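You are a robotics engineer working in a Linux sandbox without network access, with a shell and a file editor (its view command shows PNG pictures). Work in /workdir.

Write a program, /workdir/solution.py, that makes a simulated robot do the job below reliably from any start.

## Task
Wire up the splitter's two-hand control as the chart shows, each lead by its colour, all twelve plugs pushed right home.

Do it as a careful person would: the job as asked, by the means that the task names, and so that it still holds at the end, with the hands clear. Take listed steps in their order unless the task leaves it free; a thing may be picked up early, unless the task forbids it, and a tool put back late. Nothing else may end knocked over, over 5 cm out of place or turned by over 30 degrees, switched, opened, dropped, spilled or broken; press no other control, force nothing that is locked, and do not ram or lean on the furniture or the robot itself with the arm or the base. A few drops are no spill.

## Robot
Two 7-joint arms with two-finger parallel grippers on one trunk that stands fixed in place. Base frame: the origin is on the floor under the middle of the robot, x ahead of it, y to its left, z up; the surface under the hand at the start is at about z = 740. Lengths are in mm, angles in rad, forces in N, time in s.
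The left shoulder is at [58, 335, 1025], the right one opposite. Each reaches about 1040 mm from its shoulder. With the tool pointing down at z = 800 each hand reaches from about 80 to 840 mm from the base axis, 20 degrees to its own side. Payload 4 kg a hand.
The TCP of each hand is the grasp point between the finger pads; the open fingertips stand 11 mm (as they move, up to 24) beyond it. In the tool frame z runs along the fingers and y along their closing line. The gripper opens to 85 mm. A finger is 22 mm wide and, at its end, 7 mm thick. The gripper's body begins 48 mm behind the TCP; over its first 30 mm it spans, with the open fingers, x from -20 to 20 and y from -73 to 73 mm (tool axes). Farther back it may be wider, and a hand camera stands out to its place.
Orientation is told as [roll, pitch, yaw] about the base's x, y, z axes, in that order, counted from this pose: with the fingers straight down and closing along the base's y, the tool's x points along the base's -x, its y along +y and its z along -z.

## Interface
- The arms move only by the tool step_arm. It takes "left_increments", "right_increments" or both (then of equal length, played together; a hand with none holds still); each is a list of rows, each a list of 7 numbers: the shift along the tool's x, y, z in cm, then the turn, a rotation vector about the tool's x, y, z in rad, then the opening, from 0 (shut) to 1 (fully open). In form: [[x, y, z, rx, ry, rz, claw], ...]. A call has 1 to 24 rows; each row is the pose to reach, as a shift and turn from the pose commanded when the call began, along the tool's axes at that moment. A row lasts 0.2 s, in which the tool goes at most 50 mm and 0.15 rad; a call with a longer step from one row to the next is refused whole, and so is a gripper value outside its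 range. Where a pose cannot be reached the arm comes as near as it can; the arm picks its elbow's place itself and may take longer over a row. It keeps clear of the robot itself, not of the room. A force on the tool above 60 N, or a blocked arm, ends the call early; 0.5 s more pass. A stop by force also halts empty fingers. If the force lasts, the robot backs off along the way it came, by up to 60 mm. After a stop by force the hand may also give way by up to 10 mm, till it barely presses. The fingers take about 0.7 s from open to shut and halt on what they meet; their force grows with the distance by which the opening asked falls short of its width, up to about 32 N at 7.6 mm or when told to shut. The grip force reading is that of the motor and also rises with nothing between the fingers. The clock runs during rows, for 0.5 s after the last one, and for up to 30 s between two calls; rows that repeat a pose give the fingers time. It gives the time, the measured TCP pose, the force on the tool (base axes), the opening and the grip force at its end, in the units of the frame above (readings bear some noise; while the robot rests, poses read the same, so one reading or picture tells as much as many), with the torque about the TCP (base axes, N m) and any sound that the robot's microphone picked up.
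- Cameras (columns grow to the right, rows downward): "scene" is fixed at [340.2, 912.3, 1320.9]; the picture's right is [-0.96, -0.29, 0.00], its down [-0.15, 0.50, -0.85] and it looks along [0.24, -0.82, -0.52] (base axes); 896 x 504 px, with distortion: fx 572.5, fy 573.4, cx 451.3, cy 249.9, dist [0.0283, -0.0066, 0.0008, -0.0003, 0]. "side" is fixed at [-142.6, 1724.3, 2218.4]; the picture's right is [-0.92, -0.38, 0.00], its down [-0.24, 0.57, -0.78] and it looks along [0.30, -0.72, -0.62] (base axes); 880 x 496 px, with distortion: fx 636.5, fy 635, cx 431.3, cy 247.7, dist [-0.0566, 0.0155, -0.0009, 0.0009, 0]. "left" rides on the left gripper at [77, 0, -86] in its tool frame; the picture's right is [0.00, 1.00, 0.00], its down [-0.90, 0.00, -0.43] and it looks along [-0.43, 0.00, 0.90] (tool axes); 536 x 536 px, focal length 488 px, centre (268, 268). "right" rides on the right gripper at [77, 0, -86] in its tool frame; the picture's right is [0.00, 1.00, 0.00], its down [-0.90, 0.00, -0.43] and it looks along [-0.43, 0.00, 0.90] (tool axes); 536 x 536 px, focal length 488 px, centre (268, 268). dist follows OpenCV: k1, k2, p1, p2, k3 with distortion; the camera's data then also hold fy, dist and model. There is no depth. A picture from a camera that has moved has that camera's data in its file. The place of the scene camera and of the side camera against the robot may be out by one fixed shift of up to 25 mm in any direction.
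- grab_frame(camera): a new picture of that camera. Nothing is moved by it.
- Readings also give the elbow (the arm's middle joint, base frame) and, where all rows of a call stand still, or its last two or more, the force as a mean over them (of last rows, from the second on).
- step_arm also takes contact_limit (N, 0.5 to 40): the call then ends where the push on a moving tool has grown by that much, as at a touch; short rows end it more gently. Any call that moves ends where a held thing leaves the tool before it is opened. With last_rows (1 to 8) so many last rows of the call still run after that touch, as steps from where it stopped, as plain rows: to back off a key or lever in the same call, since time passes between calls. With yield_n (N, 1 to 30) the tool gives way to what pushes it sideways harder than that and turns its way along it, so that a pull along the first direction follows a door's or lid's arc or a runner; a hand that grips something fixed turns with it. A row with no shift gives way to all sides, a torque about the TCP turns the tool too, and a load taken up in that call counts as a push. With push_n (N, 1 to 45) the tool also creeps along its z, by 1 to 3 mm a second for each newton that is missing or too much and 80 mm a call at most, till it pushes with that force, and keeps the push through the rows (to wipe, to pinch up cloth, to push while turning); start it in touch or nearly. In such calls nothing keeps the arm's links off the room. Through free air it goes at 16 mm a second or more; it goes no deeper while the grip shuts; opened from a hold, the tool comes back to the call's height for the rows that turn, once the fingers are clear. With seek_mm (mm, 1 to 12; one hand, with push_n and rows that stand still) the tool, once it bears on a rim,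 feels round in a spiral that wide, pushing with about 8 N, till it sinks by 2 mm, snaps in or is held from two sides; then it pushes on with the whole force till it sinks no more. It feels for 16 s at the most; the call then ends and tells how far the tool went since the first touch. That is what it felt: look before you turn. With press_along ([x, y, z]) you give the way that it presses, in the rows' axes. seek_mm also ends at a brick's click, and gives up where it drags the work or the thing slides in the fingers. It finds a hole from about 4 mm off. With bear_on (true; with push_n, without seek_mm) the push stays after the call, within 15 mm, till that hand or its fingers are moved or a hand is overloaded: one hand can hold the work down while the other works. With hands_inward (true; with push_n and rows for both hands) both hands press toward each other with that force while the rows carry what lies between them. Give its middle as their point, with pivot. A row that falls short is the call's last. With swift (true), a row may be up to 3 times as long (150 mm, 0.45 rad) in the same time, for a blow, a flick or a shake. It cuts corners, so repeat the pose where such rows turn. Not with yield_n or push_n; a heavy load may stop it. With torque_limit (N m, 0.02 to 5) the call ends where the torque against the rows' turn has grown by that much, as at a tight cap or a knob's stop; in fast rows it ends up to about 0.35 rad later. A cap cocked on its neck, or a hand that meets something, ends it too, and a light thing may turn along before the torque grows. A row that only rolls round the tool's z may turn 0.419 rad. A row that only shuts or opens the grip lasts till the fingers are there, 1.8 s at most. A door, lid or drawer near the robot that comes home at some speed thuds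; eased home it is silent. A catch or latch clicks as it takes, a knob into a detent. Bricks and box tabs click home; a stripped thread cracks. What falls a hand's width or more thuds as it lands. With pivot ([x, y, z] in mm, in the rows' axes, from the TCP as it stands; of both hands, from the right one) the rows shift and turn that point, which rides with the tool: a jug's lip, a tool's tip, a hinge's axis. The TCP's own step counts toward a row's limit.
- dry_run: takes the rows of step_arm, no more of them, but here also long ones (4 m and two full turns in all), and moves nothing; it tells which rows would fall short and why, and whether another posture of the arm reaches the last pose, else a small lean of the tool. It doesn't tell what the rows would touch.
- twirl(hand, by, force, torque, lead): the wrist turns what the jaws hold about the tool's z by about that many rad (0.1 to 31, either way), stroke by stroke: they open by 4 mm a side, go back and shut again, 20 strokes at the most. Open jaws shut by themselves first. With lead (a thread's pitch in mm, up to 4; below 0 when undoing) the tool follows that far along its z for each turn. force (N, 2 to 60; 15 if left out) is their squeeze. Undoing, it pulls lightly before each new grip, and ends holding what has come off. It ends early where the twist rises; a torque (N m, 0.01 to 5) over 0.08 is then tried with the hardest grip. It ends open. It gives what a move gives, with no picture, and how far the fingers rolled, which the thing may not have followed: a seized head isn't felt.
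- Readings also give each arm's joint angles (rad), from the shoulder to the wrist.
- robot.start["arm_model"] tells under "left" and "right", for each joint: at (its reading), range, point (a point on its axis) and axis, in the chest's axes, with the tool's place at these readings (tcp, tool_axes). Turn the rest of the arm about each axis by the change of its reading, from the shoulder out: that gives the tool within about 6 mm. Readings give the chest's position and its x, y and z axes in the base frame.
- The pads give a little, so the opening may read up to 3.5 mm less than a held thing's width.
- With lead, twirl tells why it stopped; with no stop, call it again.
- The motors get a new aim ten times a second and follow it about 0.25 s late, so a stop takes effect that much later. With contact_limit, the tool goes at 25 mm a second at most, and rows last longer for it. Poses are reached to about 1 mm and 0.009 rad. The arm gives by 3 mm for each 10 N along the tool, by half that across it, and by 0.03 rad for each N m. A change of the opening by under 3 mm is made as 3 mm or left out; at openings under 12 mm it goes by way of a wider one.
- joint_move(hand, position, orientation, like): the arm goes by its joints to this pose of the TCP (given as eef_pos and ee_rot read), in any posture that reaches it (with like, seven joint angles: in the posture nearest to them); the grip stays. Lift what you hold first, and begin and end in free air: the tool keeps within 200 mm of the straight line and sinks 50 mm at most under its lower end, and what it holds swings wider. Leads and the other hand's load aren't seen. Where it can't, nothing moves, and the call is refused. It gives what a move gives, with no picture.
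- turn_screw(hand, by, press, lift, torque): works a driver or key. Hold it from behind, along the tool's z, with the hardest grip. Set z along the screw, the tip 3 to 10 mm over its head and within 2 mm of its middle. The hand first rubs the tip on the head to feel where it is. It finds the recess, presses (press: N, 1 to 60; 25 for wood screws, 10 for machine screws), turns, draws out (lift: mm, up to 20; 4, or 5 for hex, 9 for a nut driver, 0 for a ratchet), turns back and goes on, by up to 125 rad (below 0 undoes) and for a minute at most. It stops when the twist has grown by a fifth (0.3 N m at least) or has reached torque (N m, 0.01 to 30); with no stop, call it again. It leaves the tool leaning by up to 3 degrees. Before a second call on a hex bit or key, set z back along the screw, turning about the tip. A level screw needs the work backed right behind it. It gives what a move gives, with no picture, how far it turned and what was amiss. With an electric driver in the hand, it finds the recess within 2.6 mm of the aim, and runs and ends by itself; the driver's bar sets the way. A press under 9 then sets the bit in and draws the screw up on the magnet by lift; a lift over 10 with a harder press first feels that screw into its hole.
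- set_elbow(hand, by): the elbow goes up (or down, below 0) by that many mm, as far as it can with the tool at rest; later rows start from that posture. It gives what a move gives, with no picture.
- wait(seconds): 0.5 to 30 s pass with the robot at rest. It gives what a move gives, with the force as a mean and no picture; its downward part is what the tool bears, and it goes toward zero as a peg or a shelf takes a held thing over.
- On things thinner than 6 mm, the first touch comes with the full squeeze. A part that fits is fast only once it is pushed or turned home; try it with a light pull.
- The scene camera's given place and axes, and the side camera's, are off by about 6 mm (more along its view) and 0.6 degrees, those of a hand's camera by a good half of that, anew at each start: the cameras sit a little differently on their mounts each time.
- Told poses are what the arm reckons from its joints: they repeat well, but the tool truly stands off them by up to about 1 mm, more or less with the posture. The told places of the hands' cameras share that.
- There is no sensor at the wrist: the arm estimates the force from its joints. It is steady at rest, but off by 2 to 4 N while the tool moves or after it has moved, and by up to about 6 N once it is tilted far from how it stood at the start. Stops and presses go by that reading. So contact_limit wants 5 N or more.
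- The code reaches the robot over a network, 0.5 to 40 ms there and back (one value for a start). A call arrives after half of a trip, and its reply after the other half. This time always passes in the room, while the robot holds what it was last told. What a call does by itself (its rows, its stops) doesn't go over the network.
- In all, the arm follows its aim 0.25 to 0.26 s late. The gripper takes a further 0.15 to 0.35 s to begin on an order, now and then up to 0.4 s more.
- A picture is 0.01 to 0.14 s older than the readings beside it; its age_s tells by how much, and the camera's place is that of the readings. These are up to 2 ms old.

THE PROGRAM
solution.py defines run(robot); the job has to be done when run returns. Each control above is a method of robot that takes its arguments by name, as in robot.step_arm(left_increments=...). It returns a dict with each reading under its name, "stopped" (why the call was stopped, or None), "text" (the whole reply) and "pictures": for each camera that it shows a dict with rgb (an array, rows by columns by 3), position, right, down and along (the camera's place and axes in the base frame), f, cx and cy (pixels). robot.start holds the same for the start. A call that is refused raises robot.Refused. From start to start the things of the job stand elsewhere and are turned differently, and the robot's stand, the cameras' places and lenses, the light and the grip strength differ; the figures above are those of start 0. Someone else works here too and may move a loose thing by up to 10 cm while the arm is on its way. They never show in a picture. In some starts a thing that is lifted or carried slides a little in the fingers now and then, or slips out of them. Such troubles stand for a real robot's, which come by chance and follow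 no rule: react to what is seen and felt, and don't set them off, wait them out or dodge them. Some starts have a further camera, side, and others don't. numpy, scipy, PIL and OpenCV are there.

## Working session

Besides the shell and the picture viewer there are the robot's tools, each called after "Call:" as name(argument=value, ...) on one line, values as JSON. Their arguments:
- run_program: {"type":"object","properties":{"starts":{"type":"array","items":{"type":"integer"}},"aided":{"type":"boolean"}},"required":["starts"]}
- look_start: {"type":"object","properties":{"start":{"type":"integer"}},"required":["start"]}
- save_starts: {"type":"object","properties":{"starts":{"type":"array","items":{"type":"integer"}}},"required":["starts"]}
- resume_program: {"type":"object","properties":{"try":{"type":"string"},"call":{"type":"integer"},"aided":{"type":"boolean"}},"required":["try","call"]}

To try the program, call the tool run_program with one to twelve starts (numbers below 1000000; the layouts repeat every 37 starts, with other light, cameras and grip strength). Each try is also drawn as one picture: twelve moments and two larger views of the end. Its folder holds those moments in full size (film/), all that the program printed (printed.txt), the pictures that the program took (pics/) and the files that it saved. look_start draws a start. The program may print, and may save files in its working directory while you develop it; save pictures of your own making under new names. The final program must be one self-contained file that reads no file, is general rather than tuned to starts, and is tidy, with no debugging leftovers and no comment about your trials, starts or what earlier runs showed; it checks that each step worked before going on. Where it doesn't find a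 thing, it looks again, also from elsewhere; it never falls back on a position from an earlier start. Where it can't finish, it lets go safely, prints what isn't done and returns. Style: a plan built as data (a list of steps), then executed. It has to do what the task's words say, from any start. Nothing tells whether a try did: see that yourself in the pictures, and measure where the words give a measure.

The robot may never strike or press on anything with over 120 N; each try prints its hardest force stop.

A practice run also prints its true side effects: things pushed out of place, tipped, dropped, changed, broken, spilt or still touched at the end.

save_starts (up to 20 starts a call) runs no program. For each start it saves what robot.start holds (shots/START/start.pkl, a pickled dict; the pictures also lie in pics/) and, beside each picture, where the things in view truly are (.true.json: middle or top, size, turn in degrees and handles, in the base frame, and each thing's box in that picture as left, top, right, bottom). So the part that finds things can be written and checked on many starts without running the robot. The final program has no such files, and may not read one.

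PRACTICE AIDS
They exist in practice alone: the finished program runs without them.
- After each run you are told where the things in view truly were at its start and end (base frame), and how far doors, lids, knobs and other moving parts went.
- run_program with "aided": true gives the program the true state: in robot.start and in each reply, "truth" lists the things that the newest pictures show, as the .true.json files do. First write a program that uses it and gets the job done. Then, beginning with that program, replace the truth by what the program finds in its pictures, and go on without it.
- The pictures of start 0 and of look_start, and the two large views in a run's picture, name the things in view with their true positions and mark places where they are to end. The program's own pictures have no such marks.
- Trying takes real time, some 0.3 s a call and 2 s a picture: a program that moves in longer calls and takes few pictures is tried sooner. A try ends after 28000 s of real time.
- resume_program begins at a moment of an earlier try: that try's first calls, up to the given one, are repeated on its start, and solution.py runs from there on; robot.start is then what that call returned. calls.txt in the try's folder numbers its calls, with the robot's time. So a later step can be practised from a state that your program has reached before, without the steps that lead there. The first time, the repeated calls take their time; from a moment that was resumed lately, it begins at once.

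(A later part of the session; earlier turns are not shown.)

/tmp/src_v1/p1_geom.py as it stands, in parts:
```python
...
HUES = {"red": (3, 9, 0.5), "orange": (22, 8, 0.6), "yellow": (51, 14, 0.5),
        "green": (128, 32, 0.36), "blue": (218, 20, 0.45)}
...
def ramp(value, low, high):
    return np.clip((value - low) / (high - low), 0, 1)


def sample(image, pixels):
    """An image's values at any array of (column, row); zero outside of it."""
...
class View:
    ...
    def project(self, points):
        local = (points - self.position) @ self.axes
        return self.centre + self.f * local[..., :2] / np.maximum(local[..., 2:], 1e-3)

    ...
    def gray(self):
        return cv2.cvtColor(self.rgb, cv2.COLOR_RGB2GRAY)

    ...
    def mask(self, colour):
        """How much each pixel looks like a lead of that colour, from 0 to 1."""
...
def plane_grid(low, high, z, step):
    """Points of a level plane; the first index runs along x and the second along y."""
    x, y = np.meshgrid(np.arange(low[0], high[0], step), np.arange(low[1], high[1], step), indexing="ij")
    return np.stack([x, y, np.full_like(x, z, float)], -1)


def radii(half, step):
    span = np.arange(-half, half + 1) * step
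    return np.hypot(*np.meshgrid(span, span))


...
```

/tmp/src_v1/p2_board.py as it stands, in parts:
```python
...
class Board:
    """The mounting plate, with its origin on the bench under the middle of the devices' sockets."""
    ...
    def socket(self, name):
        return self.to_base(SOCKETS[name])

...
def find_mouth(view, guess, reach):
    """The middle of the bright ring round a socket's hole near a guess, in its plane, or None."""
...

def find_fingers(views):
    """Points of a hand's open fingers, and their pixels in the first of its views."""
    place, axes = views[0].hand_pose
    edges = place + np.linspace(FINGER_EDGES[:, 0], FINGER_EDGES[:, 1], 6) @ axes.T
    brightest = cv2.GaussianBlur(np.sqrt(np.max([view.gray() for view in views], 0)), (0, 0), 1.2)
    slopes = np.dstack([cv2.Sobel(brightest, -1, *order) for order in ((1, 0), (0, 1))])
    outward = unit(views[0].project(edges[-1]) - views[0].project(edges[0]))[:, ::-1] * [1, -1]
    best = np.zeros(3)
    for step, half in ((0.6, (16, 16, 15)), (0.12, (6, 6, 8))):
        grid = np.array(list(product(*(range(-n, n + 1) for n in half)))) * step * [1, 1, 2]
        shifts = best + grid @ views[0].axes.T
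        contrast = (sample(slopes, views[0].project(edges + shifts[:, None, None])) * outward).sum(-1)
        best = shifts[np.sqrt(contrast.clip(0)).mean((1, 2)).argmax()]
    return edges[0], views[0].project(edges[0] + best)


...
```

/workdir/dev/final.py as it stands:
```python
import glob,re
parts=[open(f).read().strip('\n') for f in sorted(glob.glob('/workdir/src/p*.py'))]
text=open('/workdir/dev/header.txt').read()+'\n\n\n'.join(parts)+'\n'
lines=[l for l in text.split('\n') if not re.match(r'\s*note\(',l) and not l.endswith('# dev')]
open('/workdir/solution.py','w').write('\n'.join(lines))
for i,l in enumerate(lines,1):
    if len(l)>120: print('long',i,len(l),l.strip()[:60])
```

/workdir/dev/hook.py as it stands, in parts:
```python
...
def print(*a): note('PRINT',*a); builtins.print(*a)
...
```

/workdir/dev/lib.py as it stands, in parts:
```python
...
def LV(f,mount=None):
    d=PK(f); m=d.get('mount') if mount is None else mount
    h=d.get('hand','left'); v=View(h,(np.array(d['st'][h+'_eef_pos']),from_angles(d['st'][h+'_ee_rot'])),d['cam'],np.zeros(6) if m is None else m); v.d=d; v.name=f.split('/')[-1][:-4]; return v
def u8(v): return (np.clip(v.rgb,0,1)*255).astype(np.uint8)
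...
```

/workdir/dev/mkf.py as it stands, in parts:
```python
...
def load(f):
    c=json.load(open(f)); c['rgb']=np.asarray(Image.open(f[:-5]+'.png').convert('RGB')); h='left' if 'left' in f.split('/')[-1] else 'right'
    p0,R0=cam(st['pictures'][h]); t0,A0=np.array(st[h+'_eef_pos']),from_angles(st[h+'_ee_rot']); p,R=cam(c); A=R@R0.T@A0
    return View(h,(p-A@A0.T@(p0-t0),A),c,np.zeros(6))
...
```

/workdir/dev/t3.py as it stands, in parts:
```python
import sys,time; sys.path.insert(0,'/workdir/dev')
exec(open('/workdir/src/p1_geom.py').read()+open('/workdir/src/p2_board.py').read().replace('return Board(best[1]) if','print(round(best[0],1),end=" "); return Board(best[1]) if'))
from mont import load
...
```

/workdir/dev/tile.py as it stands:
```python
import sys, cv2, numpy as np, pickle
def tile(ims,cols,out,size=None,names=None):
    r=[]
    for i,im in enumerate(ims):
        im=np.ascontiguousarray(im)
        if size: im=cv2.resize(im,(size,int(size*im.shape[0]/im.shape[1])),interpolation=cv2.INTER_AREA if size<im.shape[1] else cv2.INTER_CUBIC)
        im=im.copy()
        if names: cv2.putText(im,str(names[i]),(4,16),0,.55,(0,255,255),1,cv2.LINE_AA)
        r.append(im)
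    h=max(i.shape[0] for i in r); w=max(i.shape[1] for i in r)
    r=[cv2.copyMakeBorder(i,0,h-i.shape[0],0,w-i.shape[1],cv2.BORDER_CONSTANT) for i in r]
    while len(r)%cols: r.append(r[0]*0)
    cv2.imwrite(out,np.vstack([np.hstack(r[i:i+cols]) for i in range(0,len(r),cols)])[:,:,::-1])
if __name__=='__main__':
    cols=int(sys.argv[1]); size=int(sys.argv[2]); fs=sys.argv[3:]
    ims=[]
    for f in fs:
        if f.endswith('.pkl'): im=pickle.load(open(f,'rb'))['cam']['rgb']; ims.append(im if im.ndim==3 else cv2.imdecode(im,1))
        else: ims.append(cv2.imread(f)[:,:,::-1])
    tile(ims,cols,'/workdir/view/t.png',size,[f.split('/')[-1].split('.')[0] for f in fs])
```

View /workdir/view/t.png

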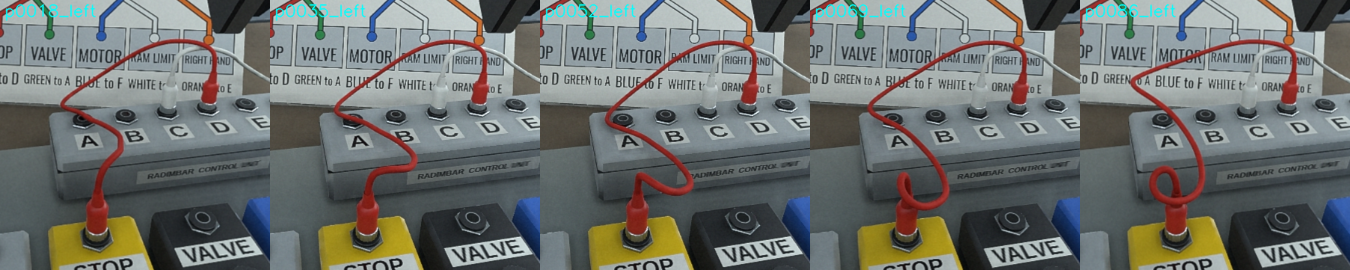

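```bash
cd /workdir; python - <<'E'
p='/workdir/src/p2_board.py'
s=open(p).read()
new='''def lead_across(view, mouth, colours):
    """Which of these colours has a cable that hides part of a socket's dark rim, or None."""
    disc = view.project(plane_grid(mouth - 7, mouth + 7.1, mouth[2], 0.5)[radii(14, 0.5) < 7])
    broad = cv2.morphologyEx(view.rgb.min(-1), cv2.MORPH_OPEN, np.ones((7, 7)))
    masks = {colour: view.mask(colour) for colour in HUES} | {"white": ramp(broad / np.median(view.gray()), 0.6, 0.9)}
    cover, colour = max(((sample(masks[colour], disc).mean(), colour) for colour in colours), default=(0, None))
    return colour if cover > 0.06 else None


def find_fingers('''
s=s.replace('def find_fingers(',new,1)
open(p,'w').write(s)
E
cat > dev/t48.py <<'E'
from lib import *
import collections
CH={'yellow':'B','red':'D','green':'A','blue':'F','white':'C','orange':'E'}
S=pickle.load(open('dev/looks.pkl','rb')); ims=[];nm=[]; C=collections.Counter()
for f,s,none,taps,rocks,bad in S:
    v=LV(f); m=Board(v.d['board']).socket(s); q=find_mouth(v,m,3); m=m if q is None else q
    c=lead_across(v,m,[c for c in CH if CH[c] in v.d['seated'] and c!=v.d['colour']]); C[(none,c)]+=1
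    if bool(c)!=none or bad:
        u=v.project(m); w=int(44*v.f/np.linalg.norm(m-v.position))
        ims.append(cv2.resize(cv2.getRectSubPix(u8(v),(w,w),tuple(map(float,u))),(110,110),interpolation=cv2.INTER_CUBIC)); nm.append(f"{(c or '-')[:3]} {'N'*none}{'X'*bad}")
print(C); tile(ims[:48],12,'view/t.png',None,nm)
E
rm -f view/t.png; python dev/t48.py && echo ok
```

```text
Counter({(False, None): 406, (True, 'white'): 14, (False, 'white'): 9, (True, 'red'): 6, (False, 'red'): 5, (True, 'blue'): 1})
ok
```

```bash
cd /workdir; ls; wc -l src/*; cat dev/build.sh; cat src/p6.py
```

```text
__pycache__
dev
pics
runs
shots
solution.py
src
start0
view
  179 src/p1_geom.py
  134 src/p2_board.py
   40 src/p3_chart.py
  248 src/p4_plug.py
  151 src/p5_robot.py
  616 src/p6_job.py
 1368 total
#!/bin/bash
# build.sh [main.py]  : dev build;  build.sh final : final
cd /workdir
if [ "$1" = final ]; then python dev/final.py; else cat src/p*.py dev/hook.py $1 > solution.py; fi
python -m py_compile solution.py && wc -l solution.pycat: src/p6.py: No such file or directory
```

```bash
cd /workdir; sed -n 1,330p src/p6_job.py
```

```text
# ------------------------------------------------------------------ the job

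# Joint angles with the elbows out and the last joint in the middle of its range; alike for both arms.
POSTURE = (-0.8, 0.75, -1.71, 1.39, -2.37, -1.79, -0.75)
WATCHING_POSTURE = (-0.6, 1.2, -2.1, 1.6, -2.2, -1.5, 0.3)
# A lead is held up here while it changes hands, and its free plug then hangs about that far below.
HANGER, DROP = np.array([480.0, 0.0, 1340.0]), 365.0
# The rows that a hanging lead needs for one swing; a move evened out over as many leaves it still.
SWING = 6
# A plug is held lengthwise with the fingers at a slant to it (degrees), so that its cable passes the wrist.
LEAN, LEAST_SLANT, MOST_SLANT = 36.0, 28.0, 38.0
# Where the pin taps for its hole, forward and aside of the aim.
TAPS = ((0, 0.2), (1.8, 0.2), (-1.8, 0.2), (0.9, 1.7), (0.9, -1.3), (-0.9, 1.7), (-0.9, -1.3), (3.5, 0.2), (-3.5, 0.2),
        (2.7, 1.7), (2.7, -1.3), (-2.7, 1.7), (-2.7, -1.3))
# No cable that is plugged in arches as high as this.
ABOVE_CABLES = 1020.0
# How far the arm gives under each newton of a press, upward and backward.
GIVE = (0.55, 0.07)


def lengthwise(slant, middle=(0, 0, 20.5)):
    """A plug held lengthwise, in the tool's axes."""
    return Plug(middle, [np.sin(np.radians(slant)), 0, np.cos(np.radians(slant))])


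BY_BODY, BY_NECK = lengthwise(LEAN), lengthwise(LEAN, (20, 0, 37))
# The tries to press a plug home: a fresh grasp or None, the force and the rocking angle.
PRESSES = ((None, 22, 3), (None, 24, 6), (BY_BODY, 26, 3), (None, 30, 6), (BY_NECK, 36, 3), (None, 44, 4.5))


def pinched(plug, hand_pose):
    """A plug in the tool's axes once the fingers have shut on it."""
    plug = plug.into(*hand_pose)
    return Plug(plug.middle * [1, 0, 1], plug.axis * [1, 0, 1], plug.score)


def holding_pose(held, target, heading):
    """The pose of a hand that puts the plug which it holds in the target's place."""
    axes = attitude(heading, slant_of(held))
    bend = np.cross(axes @ held.axis, target.axis)
    axes = turn(unit(bend + 1e-12) * np.arctan2(np.linalg.norm(bend), axes @ held.axis @ target.axis)) @ axes
    return target.middle - axes @ held.middle, axes


def ways_in(hand, plug):
    """The headings from which to take a hanging plug, best first; its pin should not point at the hand."""
    def cost(heading):
        away, aside = (np.degrees(plug.axis @ toward(heading + quarter)) for quarter in (0, 90))
        return min(away - 1, 0) ** 2 + (aside / 10) ** 2 + ((heading * SIDE[hand] + 65) / 25) ** 2

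    return sorted(SIDE[hand] * np.arange(-110, 11, 10), key=cost)


def on_body(opening):
    return 13 < opening < 15.8


class Wiring:
    """What the robot knows of the bench and of its hands, and the steps that it can take."""

    def __init__(self, robot):
        self.arms = Arms(robot)
        self.board = self.chart = None
        self.held = dict.fromkeys(SIDE)
        self.ready = set()  # the hands whose plugs are held fit for plugging
        self.seated, self.doubtful, self.pressed_again = set(), set(), set()
        self.missed = []  # where the fingers have shut in vain
        self.laid = []  # where plugs have been put down, so that the other end is taken next
        self.balked = dict.fromkeys(SOCKETS, 0)  # how often a plug has not gone into each socket
        self.inspected = False

    # -------------------------------------------------------------- looking round

    def look_from(self, place, heading=0.0, lean=0.0, centre=0.0):
        """A view from each hand; the right hand's pose mirrors the left one's."""
        self.arms.travel({hand: [(np.multiply(place, [1, side, 1]) + [0.0, centre, 0], attitude(heading * side, lean))]
                          for hand, side in SIDE.items()})
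        return [self.arms.look(hand) for hand in SIDE]

    def rise(self, hand):
        """Draw an empty hand up out of the cables, gently, and by another way if one of them holds it."""
        start, axes = self.arms.aim[hand]
        ways = (UP, unit(UP - 3 * axes[:, 2]), UP + 0.5 * axes[:, 1], UP - 0.5 * axes[:, 1])
        for limit, way in product((12, 30), ways):
            if not self.arms.feel(hand, (start + way * (ABOVE_CABLES - start[2]) / max(way[2], 0.7), axes), limit):
                return
            self.arms.move({hand: [(start, axes)]}, speed=60)
            self.arms.set_opening(hand, min(self.arms.opening(hand), 18))

    def park(self):
        """Bring the empty hands up over their own sides of the bench, open and in the working posture."""
        for hand, side in SIDE.items():
            if self.held[hand] is None:
                if self.arms.aim[hand][0][2] < 900:
                    self.rise(hand)
                if self.arms.opening(hand) < 15:
                    self.arms.grip(hand, 60)
                self.arms.set_opening(hand, 85)
                self.arms.swing_to(hand, [470, 330 * side, 1100], attitude(0), POSTURE)

    def survey_board(self):
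        """Find the board, and with it how the two cameras truly sit."""
        for x, y in ((470, 160), (420, 130), (540, 200)):
            views = self.look_from([x, y, 1060])
            rough = find_board(views)
            if rough:
                front, centre = rough.origin[:2]
                views += self.look_from([front - 30, 140, 940], -10, 20, centre)
                views += self.look_from([front + 10, 130, 905], -55, 20, centre)
                fitted = fit_board(views, rough)
                if fitted:
                    self.board, self.arms.mounts = fitted
                    return
        raise Trouble("the board was not found")

    def read_wiring(self):
        front, centre = self.board.origin[:2]
        for back, y, heading in ((30, 130, -14), (90, 110, -3), (90, 200, -25)):
            views = self.look_from([front - back, y, 1160], heading, 39, centre)
            readings = [reading for reading in map(read_chart, views) if reading]
            if readings and readings[0] == readings[-1]:
                self.chart = readings[0]
                return
        raise Trouble("the chart could not be read")

    # -------------------------------------------------------------- taking a lead from the bench

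    def grasp_cost(self, grasp):
        def near(points, reach):
            return sum(np.linalg.norm(grasp.point - point) < reach for point in points)

        return grasp.cost + 0.3 * (near(self.missed, 15) + near(self.laid, 90))

    def best_grasp(self, views, colour):
        grasps = [grasp for view in views for grasp in lying_grasps(view, colour, self.board)]
        return min(grasps, default=None, key=self.grasp_cost)

    def spot_lead(self, colour):
        """The plug with the best grasp that is seen from high above the bench; a poor one is the last resort."""
        found = []
        for x, y in ((470, 330), (450, 500), (400, 130), (560, 300), (380, 330)):
            grasp = self.best_grasp(self.look_from([x, y, 1100]), colour)
            if grasp and grasp.cost < 0.8:
                return grasp.plug
            found += [grasp] if grasp else []
        if not found:
            raise PutOff("it was not found")
        return min(found, key=self.grasp_cost).plug

    def way_round(self, hand, place, heading, lean=0.0):
        """A path for fingers that point down, which turns the way round that the last joint allows."""
        start, axes = self.arms.aim[hand]
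        now, joint = heading_of(-axes[:, 0]), SIDE[hand] * np.degrees(self.arms.joints(hand)[6])
        heading = now + joint - np.clip((joint + now - heading + 180) % 360 - 180, -170, 170)
        return ((start + place) / 2, attitude((now + heading) / 2, lean / 2)), (place, attitude(heading, lean))

    def pick_up(self, colour):
        """Pinch a lying plug from above; if neither is free, pull the lead clear by its cable instead."""
        self.park()
        plug = self.spot_lead(colour)
        hand = "left" if plug.middle[1] > 0 else "right"
        heading = heading_of(-plug.axis)
        beside = plug.middle + 150 * UP + 55 * toward(heading + 90 * SIDE[hand])
        self.arms.go(hand, *self.way_round(hand, beside, heading))
        first = self.arms.look(hand)
        grasp = self.best_grasp([first], colour)
        if grasp is None:
            self.missed.append(plug.at(29))
            raise Trouble("it is no longer there")
        _, point, plug, opening, by_body = grasp
        self.arms.set_opening(hand, opening)
        self.arms.go(hand, *self.way_round(hand, point + 95 * UP, heading_of(-plug.axis)))
        second, axes = self.arms.look(hand), self.arms.aim[hand][1]
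        found, miss = merge_sightings([first, second], [plug, sight_plug([second], colour, plug, shift=1.5, depth=3)])
        note(f"lying {found.middle.round(1)} {found.axis.round(2)} {found.score:.2f} {miss:.1f} {by_body} {opening}")
        if found.score < GOOD_FIT - 0.05 or miss > 2.5:
            self.missed.append(point)
            raise Trouble("its plug has moved")
        place = point + found.middle - plug.middle
        place[2] = 19 + (place[2] if place[2] > TABLE_Z + 11 else TABLE_Z + PLUG_RADIUS - 1.5 * (not by_body))
        if self.arms.feel(hand, (place, axes), 8) and self.arms.pose(hand)[0][2] > place[2] + 9:
            self.missed.append(point)
            raise Trouble("something is in the way of the fingers")
        if on_body(self.arms.grip(hand, 0)) and by_body:
            self.held[hand] = pinched(found, self.arms.pose(hand))
            return
        self.missed.append(point)
        if not by_body:
            away = np.array([0, 45.0 * SIDE[hand], 0])
            self.arms.go(hand, (place + 90 * UP, axes), (place + away + 15 * UP, axes), speed=120)
        self.arms.grip(hand, opening)

    # -------------------------------------------------------------- changing hands

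    def hanger_pose(self, holder):
        heading = -60 * SIDE[holder]
        return HANGER - 30 * toward(heading), attitude(heading, 55)

    def watching_pose(self, hand, heading, height=115, lean=34):
        return HANGER - (DROP - height) * UP - 125 * toward(heading * SIDE[hand]), attitude(heading * SIDE[hand], lean)

    def hold_up(self, holder):
        """Raise a plug till the whole lead hangs free over the place where it was, and carry it to the middle."""
        place, axes = self.arms.aim[holder]
        if place[2] < 1200:
            top = np.array([np.clip(place[0], 470, 580), place[1], 1290])
            try:
                self.arms.go(holder, (place + 70 * UP, axes), *self.way_round(holder, top, -15 * SIDE[holder], 50),
                             speed=170, ease=SWING)
            except Stopped:
                self.release(holder, 40)
                raise
        self.arms.go(holder, self.hanger_pose(holder), ease=SWING)

    def still_view(self, hand):
        """A view taken once nothing swings in it any more."""
        views = []
        for pause in (5, 2.2, *(3.3, 2.2) * 7):
            self.arms.wait(pause)
            views = [*views[-2:], self.arms.look(hand)]
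            if len(views) == 3 and not any(view.differs_from(views[2]) for view in views[:2]):
                break
        return views[-1]

    def watch_hanging(self, hand, colour):
        """Look at the hanging plug from three sides, and from lower down if it is not made out."""
        near = HANGER - DROP * UP
        loose = [other for other in HUES if other != colour and not self.seated & set(self.chart[other])]
        self.arms.set_opening(hand, 60)
        for height, lean, (first, *others) in ((115, 34, (-105, -75, -45)), (75, 46, (-112, -87, -62))):
            self.arms.swing_to(hand, *self.watching_pose(hand, first, height, lean), WATCHING_POSTURE)
            views = [self.still_view(hand)]
            for heading in others:
                self.arms.go(hand, self.watching_pose(hand, heading, height, lean))
                views.append(self.arms.look(hand))
            if any(length_aloft(views, other, colour, near) > 80 for other in loose):
                raise PutOff("another lead hangs with it")
            plug = find_hanging(views, colour, near, 80)
            note(f"hanging {plug.middle.round(1)} {plug.axis.round(2)} {plug.score:.2f}")
            if plug.score > ALOFT_FIT:
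                return plug, views
        raise Trouble("no plug is seen hanging from it")

    def take_hanging(self, hand, colour):
        """Take the free plug lengthwise while the other hand holds the lead up."""
        self.hold_up(OTHER[hand])
        plug, views = self.watch_hanging(hand, colour)
        headings = ways_in(hand, plug)
        if headings[0] * SIDE[hand] > -55:
            self.arms.elbow_to(hand, 1240)
        for heading in headings:
            back = -toward(heading)
            grasp = lengthwise(np.clip(LEAN + np.degrees(plug.axis @ back), LEAST_SLANT, MOST_SLANT))
            place, axes = holding_pose(grasp, plug, heading)
            path = (place + 110 * back + 30 * UP, axes), (place + 50 * back, axes)
            if self.arms.reaches(hand, *path, (place, axes)):
                break
        else:
            self.park()
            self.put_down(colour)
            raise Trouble("its plug hung too crooked to be reached")
        self.arms.go(hand, *path)
        views.append(self.arms.look(hand))
        plug = sight_plug(views, colour, plug, shift=1, depth=1.5, tilt=0.05, tint=ALOFT_TINT)
        note(f"hanging {plug.middle.round(1)} {plug.axis.round(2)} {plug.score:.2f} h{heading} s{slant_of(grasp):.0f}")
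        if plug.score < ALOFT_FIT - 0.1:
            raise Trouble("its hanging plug is not where it seemed to be")
        self.arms.go(hand, holding_pose(grasp, plug, heading), speed=70)
        if not on_body(self.arms.grip(hand, 0)):
            self.arms.grip(hand, 60)
            self.arms.go(hand, self.arms.shifted(hand, 80 * back))
            raise Trouble("the fingers missed its hanging plug")
        self.held[hand] = pinched(plug, self.arms.pose(hand))
        self.ready.add(hand)
        sideways = SIDE[hand] * min(heading * SIDE[hand], -45)
        self.arms.go(hand, holding_pose(self.held[hand], Plug(plug.middle, -UP), sideways))

    def let_hang(self, hand):
        """Change places, so that the other hand holds the lead up, and let this hand's plug hang from it."""
        holder, side = OTHER[hand], SIDE[hand]
        level = HANGER - 190 * UP
        self.arms.travel({hand: [(level + [0, 140 * side, 0], attitude(-90 * side, 60))],
                          holder: [(level - [10, 130 * side, 0], attitude(55 * side, 40))]})
        self.arms.elbow_to(hand, 1190)
        axes = attitude(-90 * side, min(slant_of(self.held[hand]), 86))
        self.arms.travel({hand: [(HANGER - (DROP + 5) * UP - axes @ self.held[hand].middle, axes)],
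                          holder: [self.hanger_pose(holder)]})
        self.release(hand, 60)
        self.arms.go(hand, self.arms.shifted(hand, [0, 90 * side, 0]), self.watching_pose(hand, -90))

    def release(self, hand, opening):
        self.arms.grip(hand, opening)
        self.held[hand] = None
        self.ready.discard(hand)

    # -------------------------------------------------------------- plugging

    def heading(self, hand):
        """The way that a hand faces at a socket."""
        return self.board.heading - 25 * SIDE[hand]

    def over(self, hand, mouth, height, held=None):
        """The pose that puts the held plug's tip that high over a socket's mouth."""
        return holding_pose(held or self.held[hand], Plug(mouth + (MIDDLE + height) * UP, -UP), self.heading(hand))

    def depth(self, hand, mouth):
        return (mouth - self.held[hand].out_of(*self.arms.pose(hand)).at(0))[2]

    def stand_by(self, hand, mouth):
        """A path that keeps this hand's plug, if it has one, clear of a socket but within the cable's reach."""
        place = np.array([self.board.origin[0] - 10, mouth[1] + 220 * SIDE[hand], 0])
        path = [(place + z * UP, attitude(-40 * SIDE[hand], LEAN)) for z in (1010, 950)]
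        return {hand: path} if self.held[hand] else {}

    def part_hands(self):
        """If one hand is high above the other, bring it down and both toward their own sides."""
        heights = {hand: self.arms.aim[hand][0][2] for hand in SIDE}
        if all(self.held.values()) and max(heights.values()) > 1200:
            self.arms.travel({hand: [self.arms.shifted(hand, [0, 90 * side, min(0, 1180 - heights[hand])])]
                              for hand, side in SIDE.items()})

    def look_at_held(self, hand):
        """Correct the place of the plug in the fingers; returns the view."""
        view = self.arms.look(hand)
        self.held[hand] = sight_held(view, self.held[hand])
        return view

    def tap(self, hand, mouth, forward, aside):
        """How far below the mouth the pin's tip gets under a light press beside the aim."""
```

```bash
cd /workdir; sed -n 330,620p src/p6_job.py
```

```text
        """How far below the mouth the pin's tip gets under a light press beside the aim."""
        place, axes = self.over(hand, mouth, 0)
        spot = place + forward * toward(self.heading(hand)) + aside * toward(self.heading(hand) + 90)
        lifted = np.r_[self.arms.aim[hand][0][:2], place[2] + 3.5]
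        self.arms.play({hand: [(lifted, axes), *((spot + z * UP, axes) for z in (3.5, 1, -3, -6.5, -9))]})
        note(f"tap {forward} {aside} {self.depth(hand, mouth):.1f}")
        return self.depth(hand, mouth)

    def find_hole(self, hand, mouth):
        """Feel how high the socket's rim is, then tap round the aim till the pin sinks below it."""
        rim, held = self.tap(hand, mouth, 0, 5.5), self.held[hand]
        # The camera misjudges along its slanting line of sight, so a rim that is lower also lies farther ahead.
        ahead = np.clip(rim - 1, -1.5, 3) * np.cross(held.axis, [0, 1, 0])
        self.held[hand] = Plug(held.at(MIDDLE + np.clip(rim, -1, 5)) - ahead, held.axis)
        return rim > -7 and any(self.tap(hand, mouth, *offset) > 2.7 for offset in TAPS)

    def rock(self, hand, mouth, force, angle):
        """Press the plug down (or pull it) and rock it about its pin, which frees one that is wedged; then ease off."""
        start, axes = self.arms.aim[hand]
        home, pin = np.r_[start[:2], self.over(hand, mouth, -PIN)[0][2]], mouth - 4 * UP
        give = -force * (GIVE[0] * UP + GIVE[1] * toward(self.heading(hand)))
        angles = np.interp(np.arange(0, 4 * angle + 0.1, 1.5), angle * np.array([0, 1, 3, 4]), [0, -angle, angle, 0])
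        turns = [turn(np.radians(a) * toward(self.heading(hand) + 90)) for a in angles]
        self.arms.play({hand: [(start + (home + give - start) * k / 3, axes) for k in (1, 2, 3)]
                        + [(pin + by @ (home - pin) + give, by @ axes) for by in turns]})
        note(f"rock {force} {angle} {self.depth(hand, mouth):.1f} {self.arms.state.get('heard')}")
        self.arms.play({hand: [(np.r_[start[:2], self.arms.pose(hand)[0][2] - 1.5], axes)]})

    def press_home(self, hand, mouth, presses):
        """Press harder, and with a fresh grasp, till the plug is heard to snap in."""
        snaps = self.arms.heard("snap")
        for grasp, force, angle in presses:
            if grasp:
                self.look_at_held(hand)
                depth = self.depth(hand, mouth)
                if self.held[hand].score < HELD_FIT or not 6 < depth < PIN + 1:
                    return False
                self.arms.grip(hand, 22)
                self.held[hand] = grasp
                self.arms.move({hand: [self.over(hand, mouth, -depth)]}, speed=40)
                self.arms.grip(hand, 0)
            if self.arms.opening(hand) < 2:
                return False
            self.rock(hand, mouth, force, angle)
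            if self.arms.heard("snap") > snaps:
                self.rock(hand, mouth, 20, 3)
                return True
        return False

    def sweep(self, hand, mouth):
        """Wipe the pin outward just above a socket's rim, to all four sides, to push off a cable that lies on it."""
        height = 1 - np.clip(self.tap(hand, mouth, 0, 5.5), 0.5, 4)
        ends = mouth + np.array([(0, 15, 0), (0, -15, 0), (17, 0, 0), (-17, 0, 0)]) @ self.board.axes.T
        strokes = [self.over(hand, spot, height) for end in ends for spot in (mouth, end)]
        self.arms.move({hand: [self.over(hand, mouth, 6), *strokes, self.over(hand, mouth, 4)]}, speed=25, ease=1)

    def plug_in(self, hand, socket, colour):
        """Push this hand's plug home, while the other hand keeps its plug within the cable's reach."""
        mouth, balked = self.board.socket(socket), self.balked[socket]
        self.part_hands()
        self.arms.travel({hand: [self.over(hand, mouth, z) for z in (160, 35)], **self.stand_by(OTHER[hand], mouth)})
        seen = find_mouth(self.look_at_held(hand), mouth, 3)
        note(f"mouth {socket} {None if seen is None else (seen - mouth).round(1)}")
        mouth = mouth if seen is None else seen
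        self.arms.go(hand, self.over(hand, mouth, 4), speed=60)
        self.ready.discard(hand)
        if balked or seen is None:
            self.sweep(hand, mouth)
        home = self.find_hole(hand, mouth) and self.press_home(hand, mouth, PRESSES[:2 + 2 * balked])
        if not home:
            self.balked[socket] += 1
            self.arms.move({hand: [self.over(hand, mouth, 45)]}, speed=40)
            if self.arms.opening(hand) > 2 and self.depth(hand, mouth) < 0:
                self.arms.go(hand, self.over(hand, mouth, 160))
                raise Trouble(f"its plug did not go into {socket}")
        # A plug that did not come back with the hand is taken to be stuck in the socket, and is pressed again.
        self.seated.add(socket)
        self.pressed_again.discard(socket)
        self.let_go(hand, socket, colour, mouth)
        if not home:
            self.doubtful.add(socket)

    def let_go(self, hand, socket, colour, mouth):
        """Leave a plug in its socket and see how it stands."""
        self.release(hand, 28)
        place, axes = self.arms.aim[hand]
        self.arms.go(hand, (place - 60 * axes[:, 2], axes), speed=100)
        self.check(socket, colour, [self.arms.look(hand)], mouth)
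        self.rise(hand)
        self.arms.go(hand, (np.array([490, place[1] + 200 * SIDE[hand], ABOVE_CABLES]), attitude(-25 * SIDE[hand], 20)))

    def check(self, socket, colour, views, mouth):
        """Doubt a socket whose plug is seen to stand too high, or whose bare hole is seen; True if the plug is seen."""
        fit, height = max(sight_standing(view, colour, mouth) for view in views)
        note("standing", socket, np.round([fit, height], 2))
        too_high = 2.2 if self.arms.heard("pop") and socket not in self.pressed_again else 3.3
        if height > too_high if fit > GOOD_FIT else any(find_mouth(view, mouth, 2) is not None for view in views):
            self.doubtful.add(socket)
        else:
            self.doubtful.discard(socket)
        return fit > GOOD_FIT

    def take_seated(self, hand, socket):
        """Take hold of the plug in a socket."""
        self.park()
        mouth = self.board.socket(socket)
        place, axes = self.over(hand, mouth, -PIN, BY_BODY)
        self.arms.set_opening(hand, 28)
        self.arms.travel({hand: [(place - 45 * axes[:, 2] + z * UP, axes) for z in (140, 0)],
                          **self.stand_by(OTHER[hand], mouth)})
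        self.arms.feel(hand, (place, axes), 12)
        self.doubtful.discard(socket)
        if self.arms.grip(hand, 0) < 13:
            self.seated.discard(socket)
            self.release(hand, 28)
            raise Trouble(f"its plug is no longer in {socket}")
        self.held[hand] = BY_BODY

    def press_again(self, hand, socket, colour):
        self.pressed_again.add(socket)
        self.take_seated(hand, socket)
        self.rock(hand, self.board.socket(socket), 26, 4.5)
        self.let_go(hand, socket, colour, self.board.socket(socket))

    def unplug(self, hand, socket):
        """Work a plug out of its socket, so that its lead can be held up again."""
        self.take_seated(hand, socket)
        mouth, pops = self.board.socket(socket), self.arms.heard("pop")
        for force in (18, 26, 34, 42):
            self.rock(hand, mouth, -force, 3)
            loose = self.arms.heard("pop") > pops or self.depth(hand, mouth) < 5
            if loose and not self.arms.feel(hand, self.over(hand, mouth, 45), 20):
                self.seated.discard(socket)
                self.ready.add(hand)
                self.arms.go(hand, self.over(hand, mouth, 120), speed=120)
                return
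        self.release(hand, 28)
        self.doubtful.add(socket)
        raise Trouble(f"its plug does not come out of {socket}")

    # -------------------------------------------------------------- one lead after another

    def sockets(self, colour):
        """The socket that each hand sees to; the device's plug comes in from outside, so the slack falls outward."""
        device, port = self.chart[colour]
        hand = "left" if SOCKETS[device][1] > 0 else "right"
        return {hand: device, OTHER[hand]: port}

    def feel_grips(self):
        """Note which hands have lost their plugs, or no longer hold them by the body."""
        for hand in SIDE:
            if not on_body(self.arms.opening(hand)):
                self.ready.discard(hand)
            if self.arms.opening(hand) < 2:
                self.held[hand] = None

    def next_step(self, colour):
        """What this lead needs now, as a step; None once both of its plugs are home."""
        sockets = self.sockets(colour)
        to_do = sorted((hand for hand in SIDE if sockets[hand] not in self.seated), key=lambda h: sockets[h] in DEVICES)
        holding = [hand for hand in SIDE if self.held[hand]]
        for hand in SIDE:
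            if sockets[hand] in self.seated & self.doubtful - self.pressed_again:
                return self.press_again, hand, sockets[hand], colour
        if not to_do:
            return None
        if set(to_do) <= self.ready:
            return self.plug_in, to_do[0], sockets[to_do[0]], colour
        if len(to_do) == 1:
            return self.unplug, OTHER[to_do[0]], sockets[OTHER[to_do[0]]]
        if len(holding) == 2:
            return self.let_hang, next(hand for hand in holding if hand not in self.ready)
        if holding:
            return self.take_hanging, OTHER[holding[0]], colour
        return self.pick_up, colour

    def recover(self):
        """After a trouble, clear the empty hands away and straighten an arm that has wound itself up."""
        self.arms.wait(1.0)
        self.feel_grips()
        self.park()
        for hand, side in SIDE.items():
            place = self.arms.aim[hand][0]
            if self.held[hand] and place[2] > 900 and self.arms.wound_up(hand):
                self.arms.swing_to(hand, place, attitude(-45 * side, 45), POSTURE)

    def put_down(self, colour):
        """Lay the lead on the bench, beside the board or, if one of its plugs is in, in front of it."""
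        if all(self.held.values()):
            lower = min(SIDE, key=lambda hand: self.arms.aim[hand][0][2])
            if self.attempt(self.let_hang, lower) is not None:
                self.release(lower, 40)
            self.park()
        for hand in (hand for hand in SIDE if self.held[hand]):
            side, (front, centre) = SIDE[hand], self.board.origin[:2]
            if self.seated & set(self.chart[colour]):
                y = self.board.socket(self.sockets(colour)[hand])[1]
                path = [(front - 125, y, 950), (front - 125, y, 785)]
            else:
                self.hold_up(hand)
                path = [(x, centre + 350 * side, z) for x, z in ((660, 1250), (660, 1120), (450, 785))]
            self.arms.go(hand, *((np.array(place), attitude(-20 * side, 25)) for place in path), speed=150, ease=SWING)
            self.laid.append(path[-1])
            self.release(hand, 40)
        self.park()

    def attempt(self, action, *arguments):
        """Take one step; returns None, or the trouble that it ran into, which is also told."""
        try:
            action(*arguments)
            return None
        except Trouble as trouble:
            print(f"{action.__name__}: {trouble}.")
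            return trouble

    def insist(self, action, *arguments):
        """Try a step of the plan up to three times; True once it has worked."""
        for _ in range(3):
            if self.attempt(action, self, *arguments) is None:
                return True
            self.attempt(self.recover)
        return False

    def wire(self, colour):
        """Take the next step that this lead needs, again and again, till both of its plugs are home."""
        in_a_row = 0
        for _ in range(24):
            self.feel_grips()
            step = self.next_step(colour)
            if step is None:
                return
            self.inspected = False
            trouble = self.attempt(*((self.put_down, colour) if in_a_row == 3 else step))
            in_a_row = in_a_row % 3 + 1 if trouble else 0
            if trouble:
                self.attempt(self.recover)
            if isinstance(trouble, PutOff):
                break
        self.attempt(self.put_down, colour)
        self.clear_hands()

    def inspect(self):
        """Look over all the sockets, for a plug that has been pulled loose or that is in after all."""
        if self.inspected:
            return
        self.park()
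        front, centre = self.board.origin[:2]
        views = [view for back, y, heading in ((60, 140, -10), (75, 95, 0), (0, 130, -30))
                 for view in self.look_from([front - back, y, 965], heading, 35, centre)]
        for colour, sockets in self.chart.items():
            for socket in sockets:
                if self.check(socket, colour, views, self.board.socket(socket)) and socket not in self.seated:
                    self.seated.add(socket)
                    self.doubtful.add(socket)
        self.inspected = True
        self.park()

    def clear_hands(self):
        """Let go of whatever is still held and take the hands away."""
        for hand in SIDE:
            if self.held[hand]:
                self.release(hand, 40)
        self.park()

    def undone(self):
        return [socket for socket in SOCKETS if socket not in self.seated - self.doubtful]


# ------------------------------------------------------------------ the plan

# The middle ports come first, so that the later plugs go in from outside.
ORDER = ("white", "red", "green", "blue", "yellow", "orange")
PREPARE = [(Wiring.park,), (Wiring.survey_board,), (Wiring.read_wiring,)]
ROUND = [*((Wiring.wire, colour) for colour in ORDER), (Wiring.inspect,)]
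# The later rounds find work only where a lead has been put off or the inspection has found a fault.
PLAN = [*PREPARE, *ROUND * 5, (Wiring.clear_hands,)]


def run(robot):
    job = Wiring(robot)
    robot.job = job  # dev
    for action, *arguments in PLAN:
        robot.colour = "".join(arguments)  # dev
        if not job.insist(action, *arguments) and job.chart is None:
            break
    if job.undone():
        print("Not done: no plug is known to be home in", ", ".join(job.undone()))
```

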